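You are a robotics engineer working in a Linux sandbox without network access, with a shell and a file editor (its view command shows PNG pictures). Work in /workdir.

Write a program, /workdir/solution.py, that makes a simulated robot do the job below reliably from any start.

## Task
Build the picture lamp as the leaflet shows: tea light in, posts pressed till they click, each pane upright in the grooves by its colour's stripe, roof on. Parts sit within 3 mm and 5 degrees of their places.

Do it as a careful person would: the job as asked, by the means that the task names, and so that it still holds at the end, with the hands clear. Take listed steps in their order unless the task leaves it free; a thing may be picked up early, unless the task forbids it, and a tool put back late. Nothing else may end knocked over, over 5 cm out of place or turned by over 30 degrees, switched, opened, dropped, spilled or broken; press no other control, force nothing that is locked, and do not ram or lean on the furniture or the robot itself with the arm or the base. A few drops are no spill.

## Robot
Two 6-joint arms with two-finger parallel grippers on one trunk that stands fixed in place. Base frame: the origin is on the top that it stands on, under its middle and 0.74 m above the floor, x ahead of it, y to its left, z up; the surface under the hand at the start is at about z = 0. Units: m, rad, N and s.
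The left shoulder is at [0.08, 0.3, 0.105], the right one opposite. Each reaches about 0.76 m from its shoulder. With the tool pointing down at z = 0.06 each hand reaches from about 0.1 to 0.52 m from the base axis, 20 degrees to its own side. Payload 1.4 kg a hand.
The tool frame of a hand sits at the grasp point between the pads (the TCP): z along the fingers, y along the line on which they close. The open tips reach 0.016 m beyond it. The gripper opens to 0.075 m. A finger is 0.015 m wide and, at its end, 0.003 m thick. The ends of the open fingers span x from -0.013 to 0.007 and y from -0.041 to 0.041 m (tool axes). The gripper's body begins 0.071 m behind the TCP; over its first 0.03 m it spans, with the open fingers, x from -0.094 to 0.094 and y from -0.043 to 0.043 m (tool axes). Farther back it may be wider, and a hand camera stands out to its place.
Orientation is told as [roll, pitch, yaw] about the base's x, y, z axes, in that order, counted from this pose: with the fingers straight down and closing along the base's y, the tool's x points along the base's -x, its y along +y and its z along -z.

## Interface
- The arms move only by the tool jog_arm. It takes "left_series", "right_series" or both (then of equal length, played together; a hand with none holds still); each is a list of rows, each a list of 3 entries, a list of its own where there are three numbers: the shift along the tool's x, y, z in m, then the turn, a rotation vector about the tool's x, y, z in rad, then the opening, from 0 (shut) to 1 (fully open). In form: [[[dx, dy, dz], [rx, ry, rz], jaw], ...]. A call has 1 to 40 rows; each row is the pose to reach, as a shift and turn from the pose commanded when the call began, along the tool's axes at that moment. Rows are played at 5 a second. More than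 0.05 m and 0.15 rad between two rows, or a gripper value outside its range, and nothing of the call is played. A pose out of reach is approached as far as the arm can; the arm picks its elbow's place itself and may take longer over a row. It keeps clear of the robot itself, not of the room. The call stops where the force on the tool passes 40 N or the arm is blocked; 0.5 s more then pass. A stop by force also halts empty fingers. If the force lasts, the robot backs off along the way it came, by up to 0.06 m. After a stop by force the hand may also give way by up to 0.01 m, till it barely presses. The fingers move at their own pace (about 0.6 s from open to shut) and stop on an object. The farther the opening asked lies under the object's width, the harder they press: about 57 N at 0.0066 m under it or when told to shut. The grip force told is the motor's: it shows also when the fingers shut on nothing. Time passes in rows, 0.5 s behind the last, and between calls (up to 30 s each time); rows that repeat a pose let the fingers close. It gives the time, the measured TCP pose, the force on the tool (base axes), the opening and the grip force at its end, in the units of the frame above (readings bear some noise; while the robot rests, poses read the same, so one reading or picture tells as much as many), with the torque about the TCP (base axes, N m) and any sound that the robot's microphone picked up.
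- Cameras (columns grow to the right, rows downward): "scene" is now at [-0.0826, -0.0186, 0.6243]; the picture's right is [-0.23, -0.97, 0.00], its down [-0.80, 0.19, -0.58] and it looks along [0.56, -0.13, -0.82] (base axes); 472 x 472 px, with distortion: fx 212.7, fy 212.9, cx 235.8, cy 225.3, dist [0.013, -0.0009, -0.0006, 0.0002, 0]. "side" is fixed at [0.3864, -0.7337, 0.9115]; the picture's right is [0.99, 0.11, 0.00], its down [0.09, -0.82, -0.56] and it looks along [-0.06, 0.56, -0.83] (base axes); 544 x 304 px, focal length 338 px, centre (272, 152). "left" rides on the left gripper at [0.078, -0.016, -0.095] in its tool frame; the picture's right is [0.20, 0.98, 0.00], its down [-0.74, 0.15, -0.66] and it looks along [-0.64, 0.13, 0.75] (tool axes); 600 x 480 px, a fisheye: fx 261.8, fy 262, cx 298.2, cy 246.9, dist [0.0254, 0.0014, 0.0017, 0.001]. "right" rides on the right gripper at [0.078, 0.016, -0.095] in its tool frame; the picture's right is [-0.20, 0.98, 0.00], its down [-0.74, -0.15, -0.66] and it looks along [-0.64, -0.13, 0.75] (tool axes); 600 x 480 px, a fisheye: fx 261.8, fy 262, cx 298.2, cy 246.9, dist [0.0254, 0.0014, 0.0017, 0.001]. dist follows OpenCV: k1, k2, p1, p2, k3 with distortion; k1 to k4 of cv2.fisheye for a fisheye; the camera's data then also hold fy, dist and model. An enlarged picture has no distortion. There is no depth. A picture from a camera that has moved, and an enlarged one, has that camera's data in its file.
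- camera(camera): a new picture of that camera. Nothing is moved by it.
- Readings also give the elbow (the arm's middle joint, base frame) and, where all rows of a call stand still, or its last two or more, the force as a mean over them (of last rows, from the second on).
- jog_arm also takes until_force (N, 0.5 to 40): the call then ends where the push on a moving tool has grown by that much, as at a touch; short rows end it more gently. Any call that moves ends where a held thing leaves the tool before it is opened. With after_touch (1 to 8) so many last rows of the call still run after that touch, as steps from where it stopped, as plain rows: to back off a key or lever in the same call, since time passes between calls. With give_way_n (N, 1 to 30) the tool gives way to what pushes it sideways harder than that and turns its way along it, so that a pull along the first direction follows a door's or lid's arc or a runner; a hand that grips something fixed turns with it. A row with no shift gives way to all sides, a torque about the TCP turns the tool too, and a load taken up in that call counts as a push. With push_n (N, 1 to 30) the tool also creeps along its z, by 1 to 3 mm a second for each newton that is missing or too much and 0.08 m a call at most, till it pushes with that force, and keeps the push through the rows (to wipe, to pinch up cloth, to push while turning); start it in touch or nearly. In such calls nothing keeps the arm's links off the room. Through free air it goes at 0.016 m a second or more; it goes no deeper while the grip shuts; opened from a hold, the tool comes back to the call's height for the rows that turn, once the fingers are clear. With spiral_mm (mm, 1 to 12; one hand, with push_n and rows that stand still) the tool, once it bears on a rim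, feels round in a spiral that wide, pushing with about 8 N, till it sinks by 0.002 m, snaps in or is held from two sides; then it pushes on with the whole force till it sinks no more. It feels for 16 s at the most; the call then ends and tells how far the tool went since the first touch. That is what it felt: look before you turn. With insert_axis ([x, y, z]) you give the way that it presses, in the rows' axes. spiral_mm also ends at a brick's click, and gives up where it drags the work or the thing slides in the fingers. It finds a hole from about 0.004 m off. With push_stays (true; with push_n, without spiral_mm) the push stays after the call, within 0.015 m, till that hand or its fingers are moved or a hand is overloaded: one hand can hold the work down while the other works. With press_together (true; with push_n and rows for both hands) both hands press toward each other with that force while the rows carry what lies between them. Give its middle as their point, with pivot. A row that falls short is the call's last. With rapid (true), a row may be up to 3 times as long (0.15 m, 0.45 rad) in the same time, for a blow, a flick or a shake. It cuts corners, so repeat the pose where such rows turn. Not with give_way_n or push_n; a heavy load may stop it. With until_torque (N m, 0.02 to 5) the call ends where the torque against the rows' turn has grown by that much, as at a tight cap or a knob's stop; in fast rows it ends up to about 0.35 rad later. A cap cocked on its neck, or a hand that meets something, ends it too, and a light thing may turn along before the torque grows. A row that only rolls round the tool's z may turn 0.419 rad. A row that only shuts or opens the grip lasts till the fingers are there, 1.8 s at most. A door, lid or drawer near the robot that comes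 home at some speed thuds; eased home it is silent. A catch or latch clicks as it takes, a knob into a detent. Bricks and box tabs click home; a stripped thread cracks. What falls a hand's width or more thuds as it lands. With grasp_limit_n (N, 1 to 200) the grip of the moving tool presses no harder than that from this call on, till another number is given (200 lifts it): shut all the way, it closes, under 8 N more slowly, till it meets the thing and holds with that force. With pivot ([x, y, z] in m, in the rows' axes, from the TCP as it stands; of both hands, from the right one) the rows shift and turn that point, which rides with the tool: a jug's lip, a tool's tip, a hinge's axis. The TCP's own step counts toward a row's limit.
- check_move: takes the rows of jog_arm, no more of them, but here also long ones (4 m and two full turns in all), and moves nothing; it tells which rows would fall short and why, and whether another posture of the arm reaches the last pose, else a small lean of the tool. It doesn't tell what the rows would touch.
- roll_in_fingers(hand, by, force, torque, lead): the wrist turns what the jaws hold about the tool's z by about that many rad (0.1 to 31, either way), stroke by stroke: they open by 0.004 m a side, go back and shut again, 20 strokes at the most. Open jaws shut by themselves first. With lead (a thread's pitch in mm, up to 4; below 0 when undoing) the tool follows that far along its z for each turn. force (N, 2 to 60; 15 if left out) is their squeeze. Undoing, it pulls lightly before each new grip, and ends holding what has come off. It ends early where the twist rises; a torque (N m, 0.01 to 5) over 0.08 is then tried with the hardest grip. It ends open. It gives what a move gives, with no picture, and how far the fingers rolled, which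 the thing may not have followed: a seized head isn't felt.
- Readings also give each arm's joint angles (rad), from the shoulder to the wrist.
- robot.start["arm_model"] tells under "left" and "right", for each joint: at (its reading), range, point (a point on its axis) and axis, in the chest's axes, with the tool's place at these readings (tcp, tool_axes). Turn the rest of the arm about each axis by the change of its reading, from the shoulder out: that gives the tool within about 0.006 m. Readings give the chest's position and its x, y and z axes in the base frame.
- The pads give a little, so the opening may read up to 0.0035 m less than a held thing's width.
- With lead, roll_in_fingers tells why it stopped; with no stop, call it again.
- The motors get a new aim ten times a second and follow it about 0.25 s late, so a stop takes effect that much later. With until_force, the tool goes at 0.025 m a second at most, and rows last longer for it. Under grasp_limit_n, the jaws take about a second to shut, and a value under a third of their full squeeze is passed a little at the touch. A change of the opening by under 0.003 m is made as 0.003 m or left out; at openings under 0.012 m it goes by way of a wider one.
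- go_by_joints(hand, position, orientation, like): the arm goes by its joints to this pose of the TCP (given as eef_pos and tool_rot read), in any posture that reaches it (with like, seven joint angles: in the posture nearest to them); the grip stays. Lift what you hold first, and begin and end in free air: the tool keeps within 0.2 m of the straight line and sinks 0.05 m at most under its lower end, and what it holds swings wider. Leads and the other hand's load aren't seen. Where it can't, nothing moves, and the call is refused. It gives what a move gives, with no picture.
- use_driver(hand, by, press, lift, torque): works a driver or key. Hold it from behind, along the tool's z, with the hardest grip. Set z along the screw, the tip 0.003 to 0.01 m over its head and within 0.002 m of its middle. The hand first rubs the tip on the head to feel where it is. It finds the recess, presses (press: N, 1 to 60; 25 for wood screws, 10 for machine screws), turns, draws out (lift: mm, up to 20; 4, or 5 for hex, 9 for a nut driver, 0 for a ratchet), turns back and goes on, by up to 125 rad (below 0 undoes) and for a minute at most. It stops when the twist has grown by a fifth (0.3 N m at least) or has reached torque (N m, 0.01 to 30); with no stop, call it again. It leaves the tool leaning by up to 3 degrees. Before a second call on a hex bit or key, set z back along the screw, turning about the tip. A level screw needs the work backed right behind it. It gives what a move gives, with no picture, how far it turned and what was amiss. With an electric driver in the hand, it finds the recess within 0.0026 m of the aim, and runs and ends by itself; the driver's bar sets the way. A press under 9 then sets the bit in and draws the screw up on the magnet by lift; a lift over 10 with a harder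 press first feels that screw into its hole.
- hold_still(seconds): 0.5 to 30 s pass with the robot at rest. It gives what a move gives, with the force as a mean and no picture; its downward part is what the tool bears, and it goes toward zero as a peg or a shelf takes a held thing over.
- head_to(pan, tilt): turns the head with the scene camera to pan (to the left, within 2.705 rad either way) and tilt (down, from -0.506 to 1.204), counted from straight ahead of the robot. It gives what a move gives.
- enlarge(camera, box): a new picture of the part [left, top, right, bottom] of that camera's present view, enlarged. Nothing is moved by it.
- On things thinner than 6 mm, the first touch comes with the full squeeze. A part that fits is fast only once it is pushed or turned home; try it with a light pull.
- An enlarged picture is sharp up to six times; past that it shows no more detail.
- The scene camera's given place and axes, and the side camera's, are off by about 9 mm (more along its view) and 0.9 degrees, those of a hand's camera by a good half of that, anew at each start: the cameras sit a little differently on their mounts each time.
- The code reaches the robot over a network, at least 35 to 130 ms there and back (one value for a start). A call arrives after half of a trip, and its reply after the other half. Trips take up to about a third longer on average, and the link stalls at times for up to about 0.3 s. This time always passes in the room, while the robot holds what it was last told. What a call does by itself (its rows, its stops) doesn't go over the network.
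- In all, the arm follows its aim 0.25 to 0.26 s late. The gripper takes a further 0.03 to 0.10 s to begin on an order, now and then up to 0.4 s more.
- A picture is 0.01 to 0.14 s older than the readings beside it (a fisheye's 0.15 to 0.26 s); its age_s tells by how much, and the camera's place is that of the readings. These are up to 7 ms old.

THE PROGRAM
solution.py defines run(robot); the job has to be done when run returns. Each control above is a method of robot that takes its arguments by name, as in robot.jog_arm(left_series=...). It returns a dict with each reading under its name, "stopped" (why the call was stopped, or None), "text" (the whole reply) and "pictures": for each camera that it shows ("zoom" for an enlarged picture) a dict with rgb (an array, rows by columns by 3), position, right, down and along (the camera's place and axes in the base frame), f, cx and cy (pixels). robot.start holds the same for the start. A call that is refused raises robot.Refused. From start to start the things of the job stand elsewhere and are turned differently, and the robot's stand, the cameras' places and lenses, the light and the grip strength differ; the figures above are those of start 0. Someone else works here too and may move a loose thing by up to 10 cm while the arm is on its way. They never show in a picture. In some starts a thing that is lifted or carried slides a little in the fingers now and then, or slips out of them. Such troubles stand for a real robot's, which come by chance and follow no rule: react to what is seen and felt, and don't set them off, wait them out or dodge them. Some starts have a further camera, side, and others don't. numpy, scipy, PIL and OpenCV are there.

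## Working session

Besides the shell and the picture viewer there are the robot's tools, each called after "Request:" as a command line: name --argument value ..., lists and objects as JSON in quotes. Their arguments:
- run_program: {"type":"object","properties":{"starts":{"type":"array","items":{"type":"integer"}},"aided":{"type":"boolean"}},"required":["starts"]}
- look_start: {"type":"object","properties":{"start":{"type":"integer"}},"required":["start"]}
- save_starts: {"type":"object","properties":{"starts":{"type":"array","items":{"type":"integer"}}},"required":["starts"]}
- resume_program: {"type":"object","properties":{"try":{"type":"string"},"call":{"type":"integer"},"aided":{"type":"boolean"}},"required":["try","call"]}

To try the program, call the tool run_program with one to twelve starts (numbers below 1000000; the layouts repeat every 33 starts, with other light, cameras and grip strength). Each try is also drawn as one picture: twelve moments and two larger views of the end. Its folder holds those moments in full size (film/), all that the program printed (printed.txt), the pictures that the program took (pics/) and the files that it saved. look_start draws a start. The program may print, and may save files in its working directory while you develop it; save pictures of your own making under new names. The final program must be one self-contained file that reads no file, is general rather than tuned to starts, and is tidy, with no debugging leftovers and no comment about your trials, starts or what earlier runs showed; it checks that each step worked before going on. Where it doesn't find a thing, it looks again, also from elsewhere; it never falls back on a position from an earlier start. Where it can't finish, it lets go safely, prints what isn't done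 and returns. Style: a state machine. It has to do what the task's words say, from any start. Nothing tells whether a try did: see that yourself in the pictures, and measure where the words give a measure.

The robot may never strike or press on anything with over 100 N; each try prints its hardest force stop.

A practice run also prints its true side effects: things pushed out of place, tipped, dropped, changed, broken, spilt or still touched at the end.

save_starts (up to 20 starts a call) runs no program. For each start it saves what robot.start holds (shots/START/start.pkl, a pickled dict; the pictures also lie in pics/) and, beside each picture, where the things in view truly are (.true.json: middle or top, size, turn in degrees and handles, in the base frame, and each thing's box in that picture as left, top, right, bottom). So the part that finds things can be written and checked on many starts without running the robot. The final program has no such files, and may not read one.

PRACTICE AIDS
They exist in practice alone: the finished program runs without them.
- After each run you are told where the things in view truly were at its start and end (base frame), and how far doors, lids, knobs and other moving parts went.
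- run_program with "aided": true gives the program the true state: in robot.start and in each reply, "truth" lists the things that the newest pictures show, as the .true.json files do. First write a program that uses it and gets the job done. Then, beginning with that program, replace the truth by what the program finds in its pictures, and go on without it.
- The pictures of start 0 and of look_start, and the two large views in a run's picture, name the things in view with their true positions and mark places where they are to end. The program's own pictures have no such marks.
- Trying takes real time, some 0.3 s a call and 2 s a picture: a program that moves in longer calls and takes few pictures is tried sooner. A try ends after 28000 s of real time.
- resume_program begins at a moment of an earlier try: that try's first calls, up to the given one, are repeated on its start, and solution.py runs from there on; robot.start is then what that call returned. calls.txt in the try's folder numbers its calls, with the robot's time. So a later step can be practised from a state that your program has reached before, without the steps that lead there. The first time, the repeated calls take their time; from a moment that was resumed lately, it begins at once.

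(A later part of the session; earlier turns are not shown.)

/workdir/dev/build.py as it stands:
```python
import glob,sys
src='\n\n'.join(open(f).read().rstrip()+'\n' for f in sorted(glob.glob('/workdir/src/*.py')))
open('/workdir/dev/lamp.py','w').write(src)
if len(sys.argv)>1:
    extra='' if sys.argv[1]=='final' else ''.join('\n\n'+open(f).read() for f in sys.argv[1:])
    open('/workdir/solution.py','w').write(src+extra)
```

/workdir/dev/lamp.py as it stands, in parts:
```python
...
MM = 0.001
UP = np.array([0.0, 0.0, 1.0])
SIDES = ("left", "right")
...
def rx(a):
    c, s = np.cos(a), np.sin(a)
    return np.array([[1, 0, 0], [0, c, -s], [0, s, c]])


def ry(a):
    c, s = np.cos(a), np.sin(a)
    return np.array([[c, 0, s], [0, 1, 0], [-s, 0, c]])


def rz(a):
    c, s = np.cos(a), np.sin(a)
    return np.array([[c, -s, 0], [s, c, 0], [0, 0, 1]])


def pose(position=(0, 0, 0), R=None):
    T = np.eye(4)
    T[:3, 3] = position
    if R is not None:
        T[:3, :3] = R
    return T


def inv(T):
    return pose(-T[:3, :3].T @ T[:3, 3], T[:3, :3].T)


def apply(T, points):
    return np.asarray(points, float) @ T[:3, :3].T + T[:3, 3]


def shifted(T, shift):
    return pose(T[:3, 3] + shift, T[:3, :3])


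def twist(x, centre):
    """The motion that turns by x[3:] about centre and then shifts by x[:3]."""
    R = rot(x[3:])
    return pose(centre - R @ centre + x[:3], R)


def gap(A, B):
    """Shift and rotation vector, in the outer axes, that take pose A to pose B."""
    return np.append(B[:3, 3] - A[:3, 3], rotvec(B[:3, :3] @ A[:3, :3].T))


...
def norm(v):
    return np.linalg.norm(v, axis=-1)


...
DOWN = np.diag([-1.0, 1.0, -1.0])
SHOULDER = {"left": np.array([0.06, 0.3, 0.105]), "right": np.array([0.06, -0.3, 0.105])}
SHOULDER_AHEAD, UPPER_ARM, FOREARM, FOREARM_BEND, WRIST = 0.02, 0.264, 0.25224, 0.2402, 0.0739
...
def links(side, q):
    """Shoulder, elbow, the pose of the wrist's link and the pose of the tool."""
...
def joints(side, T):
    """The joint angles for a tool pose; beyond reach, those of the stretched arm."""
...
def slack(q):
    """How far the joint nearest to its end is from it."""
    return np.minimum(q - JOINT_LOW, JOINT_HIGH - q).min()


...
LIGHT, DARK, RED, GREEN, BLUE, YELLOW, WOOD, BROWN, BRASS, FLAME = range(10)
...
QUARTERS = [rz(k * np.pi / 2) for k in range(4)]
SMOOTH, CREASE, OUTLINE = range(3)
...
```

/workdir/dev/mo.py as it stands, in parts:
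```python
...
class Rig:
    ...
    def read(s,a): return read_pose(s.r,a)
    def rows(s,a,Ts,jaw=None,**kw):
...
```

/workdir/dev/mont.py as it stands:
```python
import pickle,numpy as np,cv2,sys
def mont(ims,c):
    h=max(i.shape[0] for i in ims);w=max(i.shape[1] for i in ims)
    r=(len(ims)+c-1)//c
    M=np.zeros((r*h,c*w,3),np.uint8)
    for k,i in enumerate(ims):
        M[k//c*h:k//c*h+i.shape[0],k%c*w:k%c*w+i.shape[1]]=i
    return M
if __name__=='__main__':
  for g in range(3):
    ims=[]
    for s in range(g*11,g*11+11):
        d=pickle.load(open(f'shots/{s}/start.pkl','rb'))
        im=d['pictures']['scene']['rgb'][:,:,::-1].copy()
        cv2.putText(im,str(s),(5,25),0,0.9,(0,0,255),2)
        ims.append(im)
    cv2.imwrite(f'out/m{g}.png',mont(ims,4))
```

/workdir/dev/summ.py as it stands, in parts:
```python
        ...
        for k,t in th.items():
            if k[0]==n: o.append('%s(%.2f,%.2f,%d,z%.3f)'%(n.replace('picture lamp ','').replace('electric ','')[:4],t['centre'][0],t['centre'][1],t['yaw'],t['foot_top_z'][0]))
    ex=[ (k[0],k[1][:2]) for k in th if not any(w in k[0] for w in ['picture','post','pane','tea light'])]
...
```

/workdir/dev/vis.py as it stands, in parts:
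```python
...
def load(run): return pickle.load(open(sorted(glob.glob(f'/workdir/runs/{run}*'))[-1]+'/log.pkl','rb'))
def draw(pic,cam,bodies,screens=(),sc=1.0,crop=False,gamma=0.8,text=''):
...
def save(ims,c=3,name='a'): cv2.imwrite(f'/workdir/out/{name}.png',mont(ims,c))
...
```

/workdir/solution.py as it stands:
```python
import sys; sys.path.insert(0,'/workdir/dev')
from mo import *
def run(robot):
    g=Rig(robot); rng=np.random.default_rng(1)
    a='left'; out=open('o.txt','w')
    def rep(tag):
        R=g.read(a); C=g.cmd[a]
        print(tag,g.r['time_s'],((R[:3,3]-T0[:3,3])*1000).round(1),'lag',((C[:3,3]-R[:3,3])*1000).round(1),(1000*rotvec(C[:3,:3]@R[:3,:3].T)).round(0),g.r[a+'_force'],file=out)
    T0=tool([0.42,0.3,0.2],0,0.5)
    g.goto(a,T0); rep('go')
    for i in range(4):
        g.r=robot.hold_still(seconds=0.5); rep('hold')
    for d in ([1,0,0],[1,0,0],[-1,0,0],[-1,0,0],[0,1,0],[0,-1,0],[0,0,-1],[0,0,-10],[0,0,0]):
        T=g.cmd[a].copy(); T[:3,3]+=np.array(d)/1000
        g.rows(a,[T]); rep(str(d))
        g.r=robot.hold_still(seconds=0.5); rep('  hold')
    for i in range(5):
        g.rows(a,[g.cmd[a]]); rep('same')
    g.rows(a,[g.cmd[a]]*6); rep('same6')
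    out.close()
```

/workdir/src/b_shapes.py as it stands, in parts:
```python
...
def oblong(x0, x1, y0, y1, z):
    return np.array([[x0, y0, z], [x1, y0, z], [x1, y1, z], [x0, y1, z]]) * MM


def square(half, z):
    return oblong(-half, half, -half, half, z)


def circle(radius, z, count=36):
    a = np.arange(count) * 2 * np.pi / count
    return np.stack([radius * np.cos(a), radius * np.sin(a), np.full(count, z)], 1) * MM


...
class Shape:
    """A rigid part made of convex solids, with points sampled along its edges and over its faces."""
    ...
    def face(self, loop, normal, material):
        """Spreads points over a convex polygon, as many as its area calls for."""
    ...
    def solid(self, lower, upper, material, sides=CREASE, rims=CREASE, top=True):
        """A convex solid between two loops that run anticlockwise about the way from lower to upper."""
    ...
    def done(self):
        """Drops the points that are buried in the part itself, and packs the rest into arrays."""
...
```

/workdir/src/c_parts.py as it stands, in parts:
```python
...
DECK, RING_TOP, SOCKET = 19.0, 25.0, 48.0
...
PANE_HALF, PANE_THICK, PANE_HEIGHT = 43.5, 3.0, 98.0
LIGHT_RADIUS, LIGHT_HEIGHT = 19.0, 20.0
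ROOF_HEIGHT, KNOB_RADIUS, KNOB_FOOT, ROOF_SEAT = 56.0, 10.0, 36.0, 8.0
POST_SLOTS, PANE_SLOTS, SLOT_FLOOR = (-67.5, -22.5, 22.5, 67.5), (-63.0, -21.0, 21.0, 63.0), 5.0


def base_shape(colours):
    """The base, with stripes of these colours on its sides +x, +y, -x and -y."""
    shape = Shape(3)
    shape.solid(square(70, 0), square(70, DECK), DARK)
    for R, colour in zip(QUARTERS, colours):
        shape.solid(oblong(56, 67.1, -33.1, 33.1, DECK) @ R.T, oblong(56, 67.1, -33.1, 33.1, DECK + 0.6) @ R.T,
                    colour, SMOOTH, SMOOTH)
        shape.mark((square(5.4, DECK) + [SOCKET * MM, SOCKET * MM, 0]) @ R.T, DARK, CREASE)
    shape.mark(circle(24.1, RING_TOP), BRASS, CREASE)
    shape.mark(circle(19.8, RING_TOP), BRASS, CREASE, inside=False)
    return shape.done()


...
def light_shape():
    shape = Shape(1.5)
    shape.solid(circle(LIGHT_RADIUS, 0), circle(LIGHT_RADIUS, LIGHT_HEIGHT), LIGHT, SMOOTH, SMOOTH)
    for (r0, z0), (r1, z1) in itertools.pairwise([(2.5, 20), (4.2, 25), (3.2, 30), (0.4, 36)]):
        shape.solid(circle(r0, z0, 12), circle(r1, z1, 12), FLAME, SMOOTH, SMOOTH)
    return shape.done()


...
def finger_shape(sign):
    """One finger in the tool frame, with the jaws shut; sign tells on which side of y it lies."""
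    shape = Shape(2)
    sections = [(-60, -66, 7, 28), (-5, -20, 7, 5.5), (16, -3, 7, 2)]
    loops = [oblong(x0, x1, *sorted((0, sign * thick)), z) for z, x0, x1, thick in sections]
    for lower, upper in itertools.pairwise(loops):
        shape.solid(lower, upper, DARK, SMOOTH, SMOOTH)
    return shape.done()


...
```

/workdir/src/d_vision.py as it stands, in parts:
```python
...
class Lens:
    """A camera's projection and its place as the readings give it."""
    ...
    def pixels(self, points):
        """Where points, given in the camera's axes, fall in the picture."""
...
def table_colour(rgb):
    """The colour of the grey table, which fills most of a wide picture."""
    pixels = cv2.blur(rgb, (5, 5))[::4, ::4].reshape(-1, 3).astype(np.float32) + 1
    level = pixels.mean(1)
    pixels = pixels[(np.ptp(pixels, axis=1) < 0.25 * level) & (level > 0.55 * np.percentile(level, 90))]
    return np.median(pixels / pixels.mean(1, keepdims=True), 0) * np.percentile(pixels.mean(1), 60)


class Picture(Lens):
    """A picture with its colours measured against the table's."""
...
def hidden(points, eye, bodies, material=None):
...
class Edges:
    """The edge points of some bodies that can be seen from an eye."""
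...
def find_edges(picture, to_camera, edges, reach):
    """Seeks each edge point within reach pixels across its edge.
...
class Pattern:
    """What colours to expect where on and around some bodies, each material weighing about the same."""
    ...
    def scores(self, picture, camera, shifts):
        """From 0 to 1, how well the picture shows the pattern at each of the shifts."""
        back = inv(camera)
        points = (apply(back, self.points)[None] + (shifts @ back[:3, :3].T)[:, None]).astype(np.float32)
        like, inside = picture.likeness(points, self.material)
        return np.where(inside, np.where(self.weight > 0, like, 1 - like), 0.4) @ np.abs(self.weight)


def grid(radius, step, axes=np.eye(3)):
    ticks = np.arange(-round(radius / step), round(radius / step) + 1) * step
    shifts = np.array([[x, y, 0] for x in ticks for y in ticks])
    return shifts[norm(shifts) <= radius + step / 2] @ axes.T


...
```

View /workdir/start0/pics/000_scene.png

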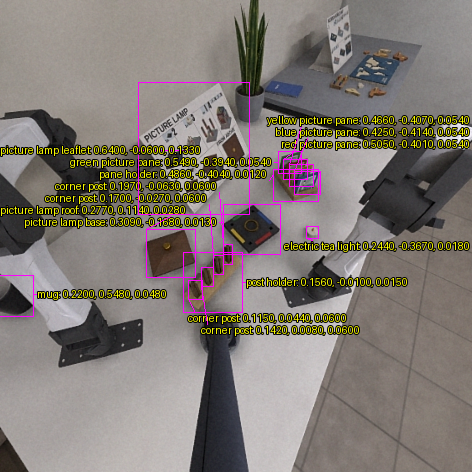

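```bash
cd /workdir && cat > dev/t.py <<'E'
from meas import *
def fingers(p,o):
    s=Shape(1.5)
    secs=[(-48,p['a0'],p['b0'],p['t0'],p['i0']),(p['zk'],p['a1'],p['b1'],p['t1'],p['i1']),(p['zm'],p['a2'],p['b2'],p['t2'],0),(p['zt'],p['a3'],p['b3'],p['t3'],0)]
    for sg in(-1,1):
        loops=[oblong(x0,x1,*sorted((sg*(o/2+i),sg*(o/2+t))),z) for z,x0,x1,t,i in secs]
        for lo,up in itertools.pairwise(loops): s.solid(lo,up,DARK,SMOOTH,SMOOTH)
    s.done(); e=s.edges
    s.edges=e[(np.abs(e[:,5])>0.3)|(e[:,2]>p['zt']/1000-0.0001)]
    return s
par=dict(a0=-58.5,b0=8.9,t0=20.4,i0=2.8,zk=-15.3,a1=-30.3,b1=8.5,t1=6.9,i1=1,zm=5.5,a2=-12.1,b2=8.3,t2=3.2,a3=-1.35,b3=7,t3=1.25,zt=16)
G=[]
for s in (2,5,14,16,18):
    L=load(f'007_start{s}')
    for k in (0,4):
        a=L[k]['cam']; l=L[k]; T=pose(l['r'][a+'_eef_pos'],Rotation.from_euler('xyz',l['r'][a+'_tool_rot']).as_matrix()@DOWN)
        w=table_colour(L[k+3]['pic']['rgb'])
        cam=inv(T)@Lens(l['pic']).T
        pics=[(Picture(L[k+j]['pic'],w),L[k+j]['r'][a+'_opening']*1000) for j in range(3)]
        sh=np.vstack([grid(.01,.0007,cam[:3,:3])+cam[:3,2]*d for d in np.arange(-.012,.0121,.002)])
        sc=sum(Pattern([(fingers(par,o),np.eye(4))],cam[:3,3],margin=.001).scores(p,cam,sh) for p,o in pics)/3
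        print(s,a,sc.max().round(2),sh[sc.argmax()]*1000,[o for p,o in pics], (cam[:3,3]*1000).round(1))
        G.append([pics,cam,pose(sh[sc.argmax()]),a])
free=[k for k in par if k not in('zt',)]
for reach in (8,6,6,4,4,3,3,2,2):
    n=len(free); rows=[];rhs=[]; cache={}
    for v,(pics,cam,T,a) in enumerate(G):
      for pic,o in pics:
        o=round(o*5)/5
        if o not in cache:
            S=fingers(par,o); dS=[]
            for k in free:
                for h in (1e-3,-1e-3):
                    S2=fingers({**par,k:par[k]+h},o)
                    if S2.edges.shape==S.edges.shape: break
                dS.append((S2.edges[:,:3]-S.edges[:,:3])/h)
            cache[o]=S,dS,cKDTree(S.edges[:,:3])
        S,dS,tree=cache[o]
        e=Edges([(S,T)],cam[:3,3]); uv,nr,ins,good=find_edges(pic,inv(cam),e,reach)
        idx=tree.query(apply(inv(T),e.points))[1]
        good&=~hidden(cam[:3,3]+(e.points+e.across*0.0008-cam[:3,3])*2,cam[:3,3],[(S,T)])
        m=lambda X:((pic.pixels(apply(inv(cam),X))-uv)*nr).sum(1)
        r=m(e.points); J=np.zeros((len(r),n+6*len(G)))
        for j,d in enumerate(dS): J[:,j]=(m(e.points+d[idx]*1e-2)-r)/1e-2
        for j in range(6): J[:,n+6*v+j]=(m(apply(twist(np.eye(6)[j]*1e-5,cam[:3,3]),e.points))-r)/1e-5
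        rows.append(J[good]);rhs.append(r[good])
    J=np.vstack(rows);r=np.concatenate(rhs); x=np.zeros(J.shape[1])
    cur=np.concatenate([np.zeros(n)]+[gap(g[1],g[2]@g[1]) for g in G])
    Pm=np.diag(np.concatenate([np.full(n,2.0),np.tile([.004]*3+[.009]*3,len(G))])**-2.)*10
    for sc in np.geomspace(reach/2,max(reach/5,0.5),6):
        w=1/(1+((r+J@x)/sc)**2)**2
        x=-np.linalg.solve(J.T@(J*w[:,None])+Pm,J.T@(w*r)+Pm@cur)
    for k,d in zip(free,x): par[k]+=d
    for v,g in enumerate(G): g[2]=twist(x[n+6*v:n+6*v+6],g[1][:3,3])@g[2]
res=np.abs(r+J@x); print('med',np.median(res).round(2),(res<1).mean().round(2),{k:round(float(v),2) for k,v in par.items()})
for g in G: print(g[3],(g[2][:3,3]*1000).round(1),(gap(g[1],g[2]@g[1])*1000).round(1))
ims=[draw(G[i][0][j][0],G[i][1],[(fingers(par,G[i][0][j][1]),G[i][2])],gamma=0.55,sc=1.3,crop=True) for i,j in((0,2),(3,1),(4,0),(7,1))]
save(ims,2)
E
python3 dev/build.py; cd dev; time python3 t.py
```

```text
2 left 0.81 [-0.5778  3.6872  6.8243] [0.0, 38.1, 75.0] [ 78.  -14.9 -94.5]
2 right 0.79 [2.1839 1.1638 4.7303] [0.0, 38.1, 75.0] [ 78.5  16.9 -94.7]
5 left 0.76 [-8.3069 -1.1328  9.0307] [0.0, 38.1, 74.89999999999999] [ 77.8 -15.  -94.6]
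5 right 0.8 [2.3843 5.5053 5.6308] [0.0, 38.1, 74.89999999999999] [ 78.6  17.  -94.8]
14 left 0.76 [-1.7184  4.6421  3.023 ] [0.0, 38.0, 75.0] [ 77.9 -14.8 -94.6]
14 right 0.79 [ 0.4377  4.379  -1.5075] [0.0, 38.0, 75.0] [ 78.6  16.7 -94.6]
16 left 0.76 [ 7.6198 -0.8487 -1.3106] [0.0, 38.1, 75.0] [ 77.7 -15.1 -94.5]
16 right 0.77 [-2.2823 -1.9175  3.0123] [0.0, 38.1, 75.0] [ 78.4  17.  -94.8]
18 left 0.77 [ 0.8855 -0.8967 -4.3945] [0.0, 38.1, 75.1] [ 77.8 -14.7 -94.8]
18 right 0.75 [1.5516 0.3206 1.3783] [0.0, 38.1, 75.1] [ 78.5  17.  -94.6]
med 0.13 0.92 {'a0': -60.42, 'b0': 9.66, 't0': 21.5, 'i0': 3.04, 'zk': -13.07, 'a1': -29.02, 'b1': 9.43, 't1': 6.9, 'i1': 0.93, 'zm': 1.81, 'a2': -15.56, 'b2': 9.2, 't2': 4.35, 'a3': -2.82, 'b3': 8.13, 't3': 2.77, 'zt': 16.0}
left [-1.1  3.5  3.6] [-1.5  3.9  3.2  1.6  4.5  3.3]
right [2.1 1.1 0.1] [ 2.1  1.3  0.1  2.1  0.4 -0.3]
left [-9.4 -0.8  5.4] [-8.8 -0.8  5.9  2.6 -7.  -3. ]
right [2.7 5.5 1.6] [ 2.2  5.2  1.1 -2.8  5.6 -0.3]
left [-2.   4.6 -1.1] [-1.9  4.3 -1.  -2.8 -0.8 -1. ]
right [-0.4  4.6 -3.9] [ 0.2  3.8 -3.6 -1.4 -5.1 -7.6]
left [ 6.8 -1.1 -3.3] [ 6.9 -1.4 -3.1 -3.1 -1.5  0.1]
right [-3.3 -2.5 -1.1] [-3.1 -2.  -0.9  3.8 -1.9  1.6]
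left [ 0.5 -0.9 -6.8] [ 0.4 -0.5 -6.9 -0.7  2.   5.2]
right [ 1.4  0.4 -2.9] [ 1.4  0.2 -3.  -1.7  0.3  0.1]
real	0m33.294s
user	0m32.364s
sys	0m0.840s
```

View /workdir/out/a.png

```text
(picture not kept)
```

```bash
cd /workdir/dev && sed -i 's/for j in range(3)\]/for j in (1,2)]/; s/for p,o in pics)\/3/for p,o in pics)\/2/; s/^ims=.*//; s/^save(ims,2)//' t.py && sed -i "s/^par=dict(a0.*/par={'a0': -60.42, 'b0': 9, 't0': 21.5, 'i0': 3.04, 'zk': -13.07, 'a1': -29.02, 'b1': 8.7, 't1': 6.9, 'i1': 0.93, 'zm': 1.81, 'a2': -15.56, 'b2': 8.5, 't2': 4.35, 'a3': -2.82, 'b3': 7.3, 't3': 2.77, 'zt': 16.0}/; s/if k not in('zt',)/if k not in('zt','b3')/" t.py && python3 t.py | tail -11; cp t.py fingerfit.py
```

```text
med 0.09 0.98 {'a0': -61.44, 'b0': 7.48, 't0': 22.99, 'i0': 3.08, 'zk': -11.28, 'a1': -28.34, 'b1': 7.42, 't1': 7.6, 'i1': 0.83, 'zm': 2.11, 'a2': -16.2, 'b2': 7.15, 't2': 5.37, 'a3': -3.67, 'b3': 7.3, 't3': 2.77, 'zt': 16.0}
left [-0.3  3.5  3.6] [-0.7  3.8  3.1  1.2  5.1  2.1]
right [2.9 1.1 0.1] [2.9 1.5 0.1 2.8 0.  0.9]
left [-8.6 -0.8  5.4] [-8.  -1.3  5.9 -0.1 -7.2 -5.6]
right [3.6 5.5 1.6] [ 3.   5.5  1.1 -1.4  6.   1.8]
left [-1.2  4.6 -1.2] [-1.2  4.2 -1.1 -2.9 -0.2 -1.6]
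right [ 0.4  4.6 -3.9] [ 1.   4.2 -3.5  0.3 -5.4 -5.5]
left [ 7.6 -1.1 -3.2] [ 7.8 -1.6 -3.  -4.3 -2.3 -1.2]
right [-2.4 -2.4 -1.1] [-2.4 -1.9 -1.   3.8 -0.3  2.3]
left [ 1.3 -0.9 -6.8] [ 1.1 -1.  -7.  -2.4  3.2  2.5]
right [ 2.3  0.4 -3. ] [ 2.2  0.4 -3.1 -1.   1.1  1.7]
```

```bash
cd /workdir && python3 - <<'E'
import json,glob,numpy as np
for s in range(33):
    t=json.load(open(f'shots/{s}/pics/000_scene.true.json'))['things']
    seen={}
    for f in glob.glob(f'shots/{s}/pics/*.true.json'):
        for x in json.load(open(f))['things']: seen[(x['name'],tuple(x['centre']))]=x
    d={}
    for x in seen.values(): d.setdefault(x['name'],x)
    f=lambda n:('%5.2f %5.2f %4d'%(*d[n]['centre'][:2],d[n]['yaw'])) if n in d else ' '*16
    print('%2d'%s,'|'.join(f(n) for n in['picture lamp base','electric tea light','post holder','pane holder','picture lamp roof','picture lamp leaflet']),[ (n[:5],*x['centre'][:2]) for n,x in d.items() if not any(k in n for k in('picture','post','pane','tea'))])
E
```

```text
 0  0.31 -0.17  -65| 0.24 -0.37   19| 0.16 -0.01  -52| 0.49 -0.40  -81| 0.28  0.11  -81| 0.64 -0.06  -44 [('mug', 0.22, 0.548)]
 1  0.36  0.04  138| 0.10  0.12  156| 0.36  0.35 -108| 0.23 -0.11 -145| 0.51  0.20 -172| 0.56 -0.17 -133 [('snake', 0.176, -0.595)]
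 2  0.39  0.32  164| 0.14  0.27  175| 0.28  0.63 -131| 0.31  0.08  -96| 0.46  0.65  -67| 0.65  0.31  -94 [('snake', 0.598, -0.282)]
 3  0.42  0.09  106| 0.19  0.07  -37| 0.25  0.29  -71| 0.43 -0.23 -121| 0.43  0.32   -7| 0.68  0.15  -82 [('snake', 0.75, -0.493)]
 4  0.48 -0.01   19| 0.28 -0.08  170| 0.22  0.15 -111| 0.22 -0.19 -109| 0.41  0.20 -177| 0.71 -0.01  -96 [('snake', 0.622, -0.668), ('mug', 0.774, 0.543)]
 5  0.25  0.16   22| 0.07  0.12 -166| 0.45  0.30 -136| 0.20 -0.16 -124| 0.50  0.14 -139| 0.51 -0.17 -142 [('snake', 0.026, -0.611)]
 6  0.38 -0.10  -75| 0.26 -0.23 -130| 0.20  0.14 -103| 0.40 -0.30 -126| 0.44  0.14 -140| 0.64 -0.12 -100 [('snake', 0.635, -0.673), ('mug', 0.779, 0.539)]
 7  0.38 -0.01 -146| 0.19  0.05  103| 0.49  0.37 -156| 0.17 -0.17 -110| 0.52  0.16  -90| 0.54 -0.15 -139 [('snake', 0.099, -0.568)]
 8  0.46 -0.12  166| 0.21 -0.07  149| 0.22  0.16  -92| 0.21 -0.33  -84| 0.50  0.16    6| 0.69 -0.11  -95 [('snake', 0.629, -0.655), ('mug', 0.76, 0.558)]
 9  0.23 -0.06 -132| 0.33 -0.24 -134| 0.21  0.18 -121| 0.27 -0.41  -96| 0.43  0.12  -91| 0.66 -0.03  -93 [('mug', 0.75, 0.48)]
10  0.24  0.19  -31| 0.18  0.01   68| 0.37  0.42 -130| 0.19 -0.17 -117| 0.59  0.20   70| 0.54 -0.20 -133 [('snake', 0.175, -0.59)]
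11  0.26  0.14  110| 0.16 -0.01  126| 0.38  0.38 -110| 0.28 -0.13 -146| 0.56  0.23  179| 0.56 -0.15 -130 [('snake', 0.2, -0.611)]
12  0.34  0.03  148| 0.15 -0.04  -37| 0.25  0.26  -82| 0.45 -0.21 -117| 0.46  0.30  -85| 0.72  0.13  -97 [('snake', 0.661, -0.556)]
13  0.36  0.02   20| 0.17  0.08   46| 0.42  0.27 -123| 0.22 -0.17  -94| 0.55  0.15  -29| 0.60 -0.11 -134 [('snake', 0.203, -0.608)]
14  0.38 -0.00  126| 0.26  0.15  -98| 0.43  0.30 -167| 0.20 -0.12 -157| 0.56  0.18  -69| 0.51 -0.18 -139 [('snake', 0.102, -0.557)]
15  0.39  0.05   32| 0.28  0.15 -109| 0.46  0.27 -161| 0.21 -0.12 -161| 0.62  0.21  120| 0.63 -0.08 -142 [('snake', 0.091, -0.568)]
16  0.25 -0.23 -160| 0.32 -0.40  -40| 0.25  0.05 -108| 0.33 -0.55 -102| 0.51 -0.00  -79| 0.64 -0.31  -85 [('mug', 0.714, 0.378)]
17  0.45 -0.15 -169| 0.19 -0.15   92| 0.23  0.14 -105| 0.41 -0.36  -88| 0.44  0.17  142| 0.71  0.02  -86 [('mug', 0.676, 0.566)]
18  0.22 -0.17   70| 0.30 -0.33   23| 0.17  0.06  -84| 0.46 -0.40  -51| 0.36  0.05   24|                 [('mug', 0.683, 0.468)]
19  0.37 -0.10 -102| 0.11 -0.12  173| 0.19  0.03  -93| 0.42 -0.31  -95| 0.40  0.19  177| 0.65 -0.22  -89 [('mug', 0.746, 0.449)]
20  0.32  0.24 -118| 0.16  0.13 -164| 0.20  0.51  -63| 0.24  0.00 -100| 0.40  0.51  123| 0.59  0.31  -94 [('snake', 0.587, -0.324)]
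21  0.38 -0.00  -34| 0.23  0.08   83| 0.40  0.20 -136| 0.16 -0.02 -138| 0.61  0.16   -1| 0.58 -0.17 -137 [('snake', 0.115, -0.587)]
22  0.47 -0.02    2| 0.17 -0.02 -116| 0.22  0.23 -118| 0.41 -0.26 -120| 0.43  0.32   42| 0.69  0.09  -79 []
23  0.27  0.26 -150| 0.12  0.17   84| 0.15  0.50  -72| 0.35  0.03  -81| 0.34  0.50  170| 0.56  0.18  -94 [('snake', 0.567, -0.363)]
24  0.32  0.21 -175| 0.14  0.09  -80| 0.14  0.55 -105| 0.40 -0.01  -71| 0.36  0.44    8| 0.57  0.30  -91 [('snake', 0.624, -0.346)]
25  0.46 -0.07 -153| 0.31 -0.16  -57| 0.21  0.15  -93| 0.27 -0.39  -66| 0.38  0.19   26|                 [('mug', 0.704, 0.562)]
26  0.20  0.07   97| 0.14 -0.05  -45| 0.34  0.23  -96| 0.36 -0.16  -63| 0.49  0.11  -19| 0.70  0.09  -89 [('snake', 0.705, -0.578)]
27  0.22 -0.08 -112| 0.15 -0.21  125| 0.30  0.17 -130| 0.36 -0.34  -76| 0.44 -0.07   21| 0.68 -0.10  -98 [('mug', 0.754, 0.446)]
28  0.29  0.27   81| 0.16  0.27   -4| 0.22  0.48  -84| 0.19 -0.02 -116| 0.38  0.52 -134| 0.60  0.24  -94 [('snake', 0.55, -0.378)]
29  0.41 -0.14   66| 0.24 -0.06   50| 0.16  0.07  -99| 0.25 -0.33  -96| 0.34  0.10 -116| 0.64 -0.07  -95 [('mug', 0.731, 0.492)]
30  0.37 -0.26   33| 0.15 -0.26  157| 0.25  0.03  -54| 0.31 -0.51  -94| 0.49  0.03   72|                 [('mug', 0.706, 0.402)]
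31  0.44 -0.22   37| 0.14 -0.22  -71| 0.18 -0.00  -53| 0.37 -0.44  -98| 0.45  0.02 -151|                 [('mug', 0.691, 0.482)]
32  0.39 -0.02   16| 0.20  0.15   71| 0.43  0.31 -135| 0.16 -0.10 -100| 0.52  0.14 -116| 0.52 -0.22 -136 [('snake', 0.126, -0.618)]
```

```bash
cd /workdir
python3 - <<'E'
import cv2,glob,numpy as np
fs=[f for f in sorted(glob.glob('shots/*/pics/000_side.png'))]
print(fs[:40])
ims=[cv2.resize(cv2.imread(f),None,fx=1.5,fy=1.5,interpolation=cv2.INTER_CUBIC) for f in [fs[0],fs[1],fs[4],fs[7]]]
cv2.imwrite('out/a.png',np.vstack([np.hstack(ims[:2]),np.hstack(ims[2:])]))
E
```

```text
['shots/0/pics/000_side.png', 'shots/1/pics/000_side.png', 'shots/10/pics/000_side.png', 'shots/11/pics/000_side.png', 'shots/12/pics/000_side.png', 'shots/13/pics/000_side.png', 'shots/14/pics/000_side.png', 'shots/15/pics/000_side.png', 'shots/16/pics/000_side.png', 'shots/17/pics/000_side.png', 'shots/18/pics/000_side.png', 'shots/19/pics/000_side.png', 'shots/2/pics/000_side.png', 'shots/20/pics/000_side.png', 'shots/21/pics/000_side.png', 'shots/22/pics/000_side.png', 'shots/23/pics/000_side.png', 'shots/24/pics/000_side.png', 'shots/25/pics/000_side.png', 'shots/26/pics/000_side.png', 'shots/27/pics/000_side.png', 'shots/28/pics/000_side.png', 'shots/29/pics/000_side.png', 'shots/3/pics/000_side.png', 'shots/30/pics/000_side.png', 'shots/31/pics/000_side.png', 'shots/32/pics/000_side.png', 'shots/4/pics/000_side.png', 'shots/5/pics/000_side.png', 'shots/6/pics/000_side.png', 'shots/7/pics/000_side.png', 'shots/8/pics/000_side.png', 'shots/9/pics/000_side.png']
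```

View /workdir/out/a.png

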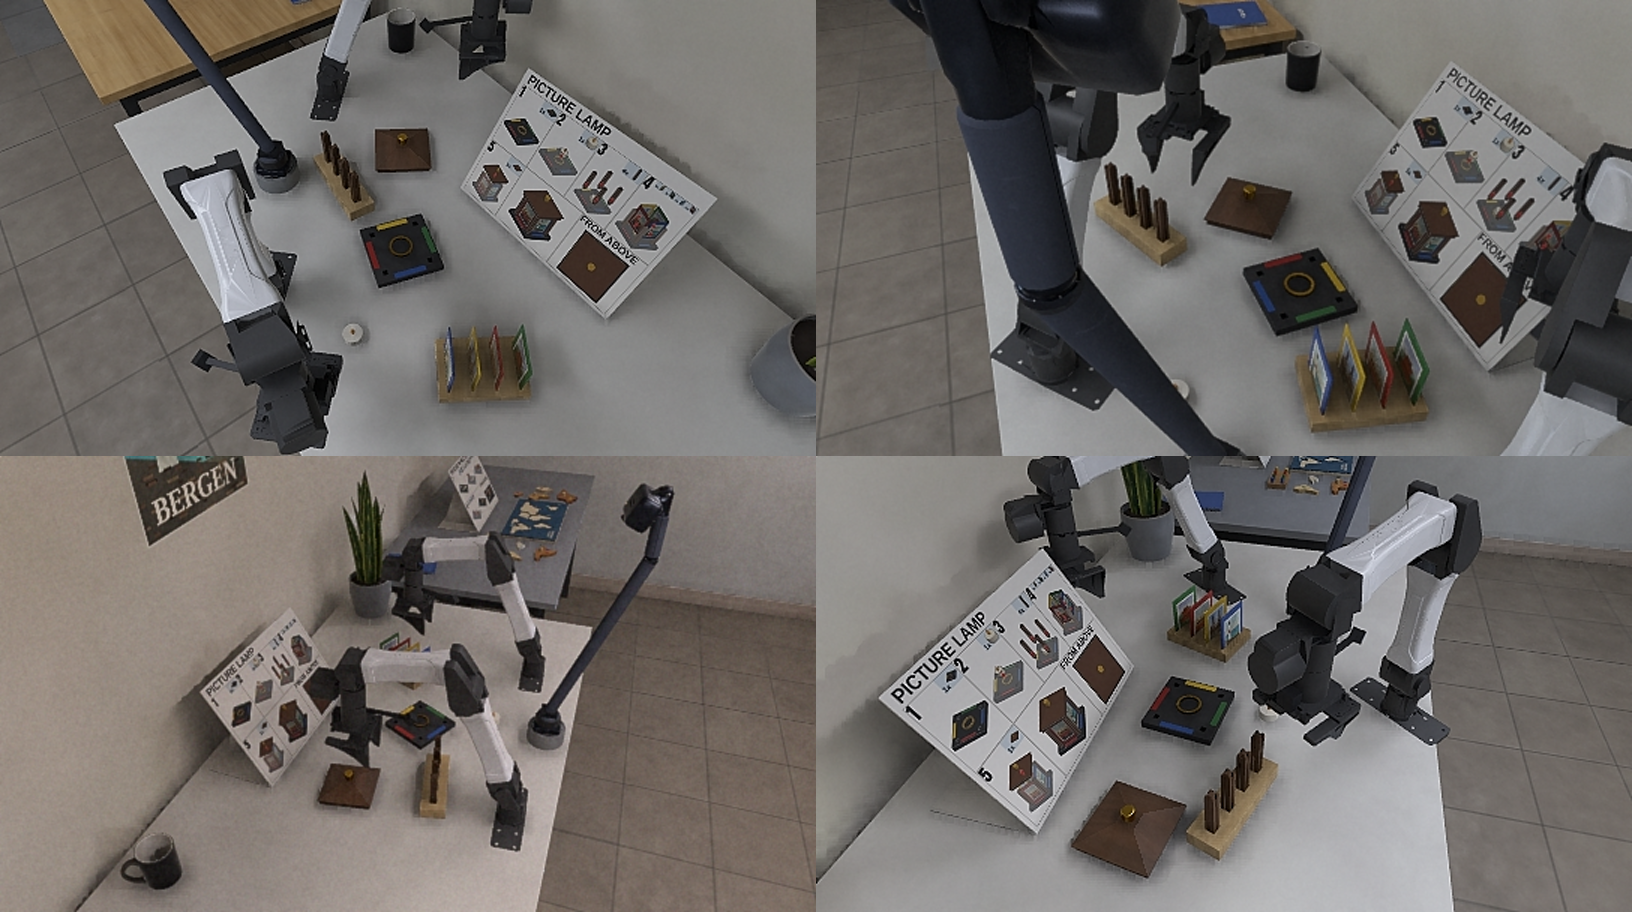

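```bash
cd /workdir && python3 - <<'E'
import re
s=open('src/c_parts.py').read()
s=s.replace("LIGHT_RADIUS, LIGHT_HEIGHT = 19.0, 20.0","LIGHT_RADIUS, LIGHT_HEIGHT = 19.0, 16.7")
s=s.replace("shape.solid(square(70, 0), square(70, DECK), DARK)","shape.solid(square(70, 3), square(70, DECK), DARK)")
s=s.replace("circle(LIGHT_RADIUS, LIGHT_HEIGHT), LIGHT, SMOOTH, SMOOTH)","circle(LIGHT_RADIUS, LIGHT_HEIGHT), LIGHT, SMOOTH)")
s=s.replace("[(2.5, 20), (4.2, 25), (3.2, 30), (0.4, 36)]","[(2.6, LIGHT_HEIGHT), (4.3, 21.5), (0.9, 33.8)]")
s=s.replace("""    sections = [(-60, -66, 7, 28), (-5, -20, 7, 5.5), (16, -3, 7, 2)]
    loops = [oblong(x0, x1, *sorted((0, sign * thick)), z) for z, x0, x1, thick in sections]
""","""    loops = [oblong(x0, x1, *sorted((sign * inner, sign * outer)), z) for z, x0, x1, inner, outer in FINGER]
""")
s=s.replace("SLOT_FLOOR = (-67.5, -22.5, 22.5, 67.5), (-63.0, -21.0, 21.0, 63.0), 5.0\n","""SLOT_FLOOR = (-67.5, -22.5, 22.5, 67.5), (-63.0, -21.0, 21.0, 63.0), 5.0
# Sections of a finger along the tool's z: z, its span in x, its inner and outer face.
FINGER = np.array([(-48, -61.4, 7.5, 3.1, 23), (-11.3, -28.3, 7.4, 0.8, 7.6), (2.1, -16.2, 7.2, 0, 5.4),
                   (16, -3.7, 7.3, 0, 2.8)])
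""")
open('src/c_parts.py','w').write(s)
E
cat > dev/study.py <<'E'
from vis import *
def layout(s):
    seen={}
    for f in glob.glob(f'/workdir/shots/{s}/pics/*.true.json'):
        for x in json.load(open(f))['things']: seen[(x['name'],tuple(x['centre']))]=x
    d={}
    for x in seen.values(): d.setdefault(x['name'],[]).append(x)
    return d
def TT(x): return pose([*x['centre'][:2],x['foot_top_z'][0]],rz(np.radians(x['yaw'])))
def hand_balls(side,opening):
    rows=[]
    for z in (15,9,2,-6,-16,-28,-42):
        x0,x1,inner,outer=(np.interp(z,FINGER[:,0],FINGER[:,k]) for k in range(1,5))
        r=(outer-inner)/2
        for x in np.linspace(x0+r,x1-r,max(2,int((x1-x0)/(r+5)))):
            rows+=[(x,sign*(opening/MM/2+inner+r),z,r) for sign in(-1,1)]
    rows+=[(x,y,z,18) for x in(-76,-54,-32,-10) for y in(-32,0,32) for z in(-76,)]
    rows+=[(-44,0,z,36) for z in(-100,-130)]
    y=-18 if side=='left' else 18
    rows+=[(88,y,-107,21),(55,y/2,-115,12),(25,0,-120,14)]
    return np.array(rows)*MM
def arm_balls(side,q,hand):
    s,e,w,T=links(side,q)
    p=[s+(e-s)*t for t in(.4,.7,1)]+[e+(w[:3,3]-e)*t for t in(.25,.5,.75,1)]+list(apply(w,[[0,0,WRIST],[-.045,0,WRIST]]))
    return np.vstack([apply(T,hand[:,:3]),p]),np.append(hand[:,3],[.04,.04,.055,.04,.04,.04,.045,.04,.04])
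class Room:
    def __init__(s,boxes):
        s.back=np.array([inv(T@pose((np.add(lo,hi))/2*MM)) for T,lo,hi in boxes]); s.half=np.array([np.subtract(hi,lo)/2*MM for T,lo,hi in boxes])
    def clear(s,p,r):
        d=np.abs(p@s.back[:,:3,:3].transpose(0,2,1)+s.back[:,None,:3,3])-s.half[:,None]
        return min((norm(np.maximum(d,0))+np.minimum(d.max(2),0)-r).min(),(p[:,2]-r).min())
def box(T,hx,hy,z0,z1): return (T,(-hx,-hy,z0),(hx,hy,z1))
def fixed(d):
    b=[box(np.eye(4),45,45,0,100),box(pose(R=ry(-0.3)),25,25,0,700)]
    for side in SIDES: b.append(box(pose(SHOULDER[side]*[1,1,0]),45,45,0,150))
    for n,xs in d.items():
        x=xs[0]
        if 'leaflet' in n:
            b+=[box(TT(x)@pose([0,-.0965,0],rx(-0.63)),210,3,0,328),(TT(x),(-2000,150,0),(2000,400,2000))]
        elif n in('mug','post holder','pane holder') or 'snake' in n: b.append(box(TT(x),*np.array(x['size'][:2])*500,0,x['size'][2]*1000))
    B=TT(d['picture lamp base'][0]); b+=[box(B,70,70,0,19)]
    return b
H={(a,o):hand_balls(a,o) for a in SIDES for o in(.02,.034,.056,.045)}
def ok(a,Ts,room,o):
    sl=9;cl=9
    for T in Ts:
        q=joints(a,T); sl=min(sl,slack(q))
        if sl<0.05: return sl,-1
    for T in Ts: cl=min(cl,room.clear(*arm_balls(a,joints(a,T),H[a,o])))
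    return sl,cl
def up(T,hs): return [shifted(T,UP*h*MM) for h in hs]
def tilted(p,k,th): return pose(np.array(p)*MM,rz(k)@ry(-np.radians(th))@DOWN)
if __name__=='__main__':
  for s in range(33):
    d=layout(s); fx=fixed(d); B=TT(d['picture lamp base'][0])
    posts=[B@pose(R@[.048,.048,.009]) for R in QUARTERS]
    cols=['blue','green','yellow','red']
    panes={c:TT(d[c+' picture pane'][0]) for c in cols}
    slots={c:B@pose(R@[.048,0,.019],R@rz(np.pi/2)) for c,R in zip(cols,QUARTERS)}
    roof=TT(d['picture lamp roof'][0])
    room=Room(fx+[box(T,8,8,0,110) for T in posts]+[box(T,43.5,1.5,0,98) for T in panes.values()]+[box(roof,66,66,0,35)])
    out=[]
    for c in cols:
        res={}
        for a in SIDES:
          for th in range(-40,61,10):
            for z in(90,75,60):
              for x in (0,-20):
                pk=max(ok(a,up(panes[c]@pose(R=R)@tilted([x*np.sign(th),0,z],0,th),(0,30)),room,.02) [1] for R in QUARTERS[::2])
                if pk<.003: continue
                pl=max(ok(a,up(slots[c]@pose(R=R)@tilted([x*np.sign(th),0,z],0,th),(0,50,108)),room,.02)[1] for R in QUARTERS[::2])
                if pl>.003: res.setdefault(a[0],set()).add(th)
        out.append(c[0]+':'+','.join(f'{a}{min(v)}..{max(v)}' for a,v in res.items()).ljust(19))
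    print('%2d'%s,*out)
E
python3 dev/build.py; cd dev; time python3 study.py
```

```text
 0 b:r10..50             g:                    y:r10..50             r:                   
 1 b:r20..40             g:                    y:r20..40             r:l20..20            
 2 b:l-40..50            g:l10..60             y:                    r:l10..60            
 3 b:r50..60             g:r-40..60            y:r30..60             r:                   
 4 b:l50..60             g:l40..60,r40..60     y:l30..60             r:r30..40            
 5 b:l10..60             g:l40..50             y:l10..30             r:l20..60,r30..30    
 6 b:r10..60             g:                    y:r20..60             r:r-30..30           
 7 b:l20..60             g:r20..30             y:l20..60             r:r20..20            
 8 b:                    g:l60..60,r20..50     y:r-40..40            r:l50..60,r30..40    
 9 b:                    g:r10..50             y:                    r:r10..50            
10 b:                    g:l30..30             y:                    r:l20..30            
11 b:l-40..40,r50..50    g:r30..50             y:r30..50             r:                   
12 b:r20..60             g:                    y:r20..60             r:                   
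13 b:l20..60             g:l20..60,r30..60     y:l20..60,r-40..60    r:l50..60,r20..60    
14 b:r20..40             g:                    y:r20..40             r:                   
15 b:l20..40             g:r30..30             y:l20..30             r:r30..30            
16 b:                    g:r10..30             y:                    r:r10..30            
17 b:                    g:r20..60             y:                    r:r20..30            
18 b:r20..40             g:r10..20             y:r20..30             r:r10..60            
19 b:l60..60,r10..50     g:r20..40             y:r20..50             r:r10..40            
20 b:l10..40             g:r50..60             y:l10..50             r:r50..60            
21 b:r20..40             g:l20..60             y:r20..60             r:l20..60            
22 b:                    g:r40..60             y:r-40..60            r:r30..60            
23 b:l20..20,r60..60     g:l10..60,r50..60     y:l10..60             r:l10..20            
24 b:l20..50,r40..60     g:l20..60,r60..60     y:l20..50,r60..60     r:l10..40            
25 b:                    g:r20..60             y:                    r:r20..60            
26 b:l30..40,r-40..40    g:l30..40,r20..40     y:l30..40,r-40..40    r:l30..60,r20..40    
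27 b:l60..60             g:r10..50             y:l60..60             r:r10..40            
28 b:l10..30             g:r50..60             y:l10..30             r:r60..60            
29 b:l50..60,r-40..30    g:r20..40             y:l50..60,r20..30     r:r20..40            
30 b:r-40..60            g:r10..50             y:r-40..60            r:r10..60            
31 b:r-40..60            g:r10..60             y:r-40..60            r:r20..30            
32 b:l30..60             g:l30..60,r30..40     y:l20..60,r30..30     r:l60..60,r20..30    
real	0m8.458s
user	0m8.357s
sys	0m0.078s
```

```bash
cd /workdir/dev && cat > study2.py <<'E'
from study import *
def path(T,G,sg,steps): return [T@pose([0,0,h*MM],rx(sg*p))@G for h,p in steps]
for s in range(33):
    d=layout(s); fx=fixed(d); B=TT(d['picture lamp base'][0])
    posts=[B@pose(R@[.048,.048,.009]) for R in QUARTERS]
    cols=['blue','green','yellow','red']
    panes={c:TT(d[c+' picture pane'][0]) for c in cols}
    slots={c:B@pose(R@[.048,0,.019],R@rz(np.pi/2)) for c,R in zip(cols,QUARTERS)}
    roof=TT(d['picture lamp roof'][0])
    room=Room(fx+[box(T,8,8,0,110) for T in posts]+[box(T,43.5,1.5,0,98) for T in panes.values()]+[box(roof,66,66,0,35)])
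    out=[]
    def sc(a,T,G,opts):
        best=-1
        for R in QUARTERS[::2]:
            for sg,st in opts:
                sl,cl=ok2(a,path(T@pose(R=R),G,sg,st))
                if cl>.003: best=max(best,sl)
        return best
    def ok2(a,Ts):
        qs=[joints(a,T) for T in Ts]; sl=min(map(slack,qs))
        if sl<-.1: return sl,-1
        return sl,min(room.clear(*arm_balls(a,q,H[a,.02])) for q in (qs[0],qs[-1]))
    for c in cols:
        res=[]
        for a in SIDES:
          for th in range(-40,61,10):
            for z in(90,75,62,50):
              for x in (0,-20,20):
                G=tilted([x,0,z],0,th)
                pk=sc(a,panes[c],G,[(sg,((0,0),(20,.05),(30,.2))) for sg in(1,-1)])
                if pk<-.1: continue
                pl=sc(a,slots[c],G,[(sg,((0,0),(50,.022),(65,.034),(78,.06),(86,.12),(104,.2))) for sg in(1,-1)])
                res.append((min(pk,pl,.15),a[0],th,z,x,pk,pl))
        b=max(res)
        out.append('%s:%5.2f %s th%3d z%d x%3d (%5.2f %5.2f)'%(c[0],*b) if b[0]<.1 else ' '*10)
    print('%2d'%s,*out)
E
time python3 study2.py
```

```text
 0            g: 0.04 r th-20 z90 x-20 ( 0.14  0.04)            r: 0.03 r th-10 z90 x-20 ( 0.19  0.03)
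 1            g:-0.03 l th 60 z90 x 20 (-0.03  0.70)                      
 2                                            
 3                                  r:-1.00 r th 60 z90 x 20 ( 0.65 -1.00)
 4                                            
 5            g: 0.03 l th 50 z90 x 20 ( 0.50  0.03)                      
 6                                            
 7                                  r: 0.09 l th 50 z90 x 20 ( 0.70  0.09)
 8 b:-0.08 r th-30 z90 x  0 (-0.08 -0.04)            y: 0.03 r th-30 z90 x  0 ( 0.03  0.06)           
 9 b: 0.06 r th 20 z90 x 20 ( 0.17  0.06)            y: 0.07 r th-30 z90 x-20 ( 0.40  0.07)           
10 b: 0.02 l th 10 z90 x  0 ( 0.17  0.02)            y:-1.00 r th 20 z90 x 20 ( 0.48 -1.00)           
11                                            
12            g: 0.04 r th-30 z90 x-20 ( 0.04  0.07)            r:-1.00 r th 60 z90 x 20 ( 0.64 -1.00)
13                                            
14            g:-0.00 r th-20 z90 x-20 (-0.00  0.02)            r: 0.03 l th 30 z90 x 20 ( 0.03  0.35)
15                                            
16 b:-1.00 r th 60 z90 x 20 ( 0.58 -1.00)            y: 0.03 r th-10 z90 x-20 ( 0.15  0.03)           
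17                       y:-1.00 r th 60 z90 x 20 ( 0.30 -1.00)           
18                                            
19                                            
20                                            
21                                            
22                                            
23                                            
24                                            
25 b:-0.07 r th-30 z90 x-20 (-0.06 -0.07)            y:-1.00 r th 40 z90 x 20 ( 0.49 -1.00)           
26                                            
27                                            
28                                            
29                                            
30                                            
31                                            
32                                            
real	0m32.842s
user	0m32.709s
sys	0m0.064s
```

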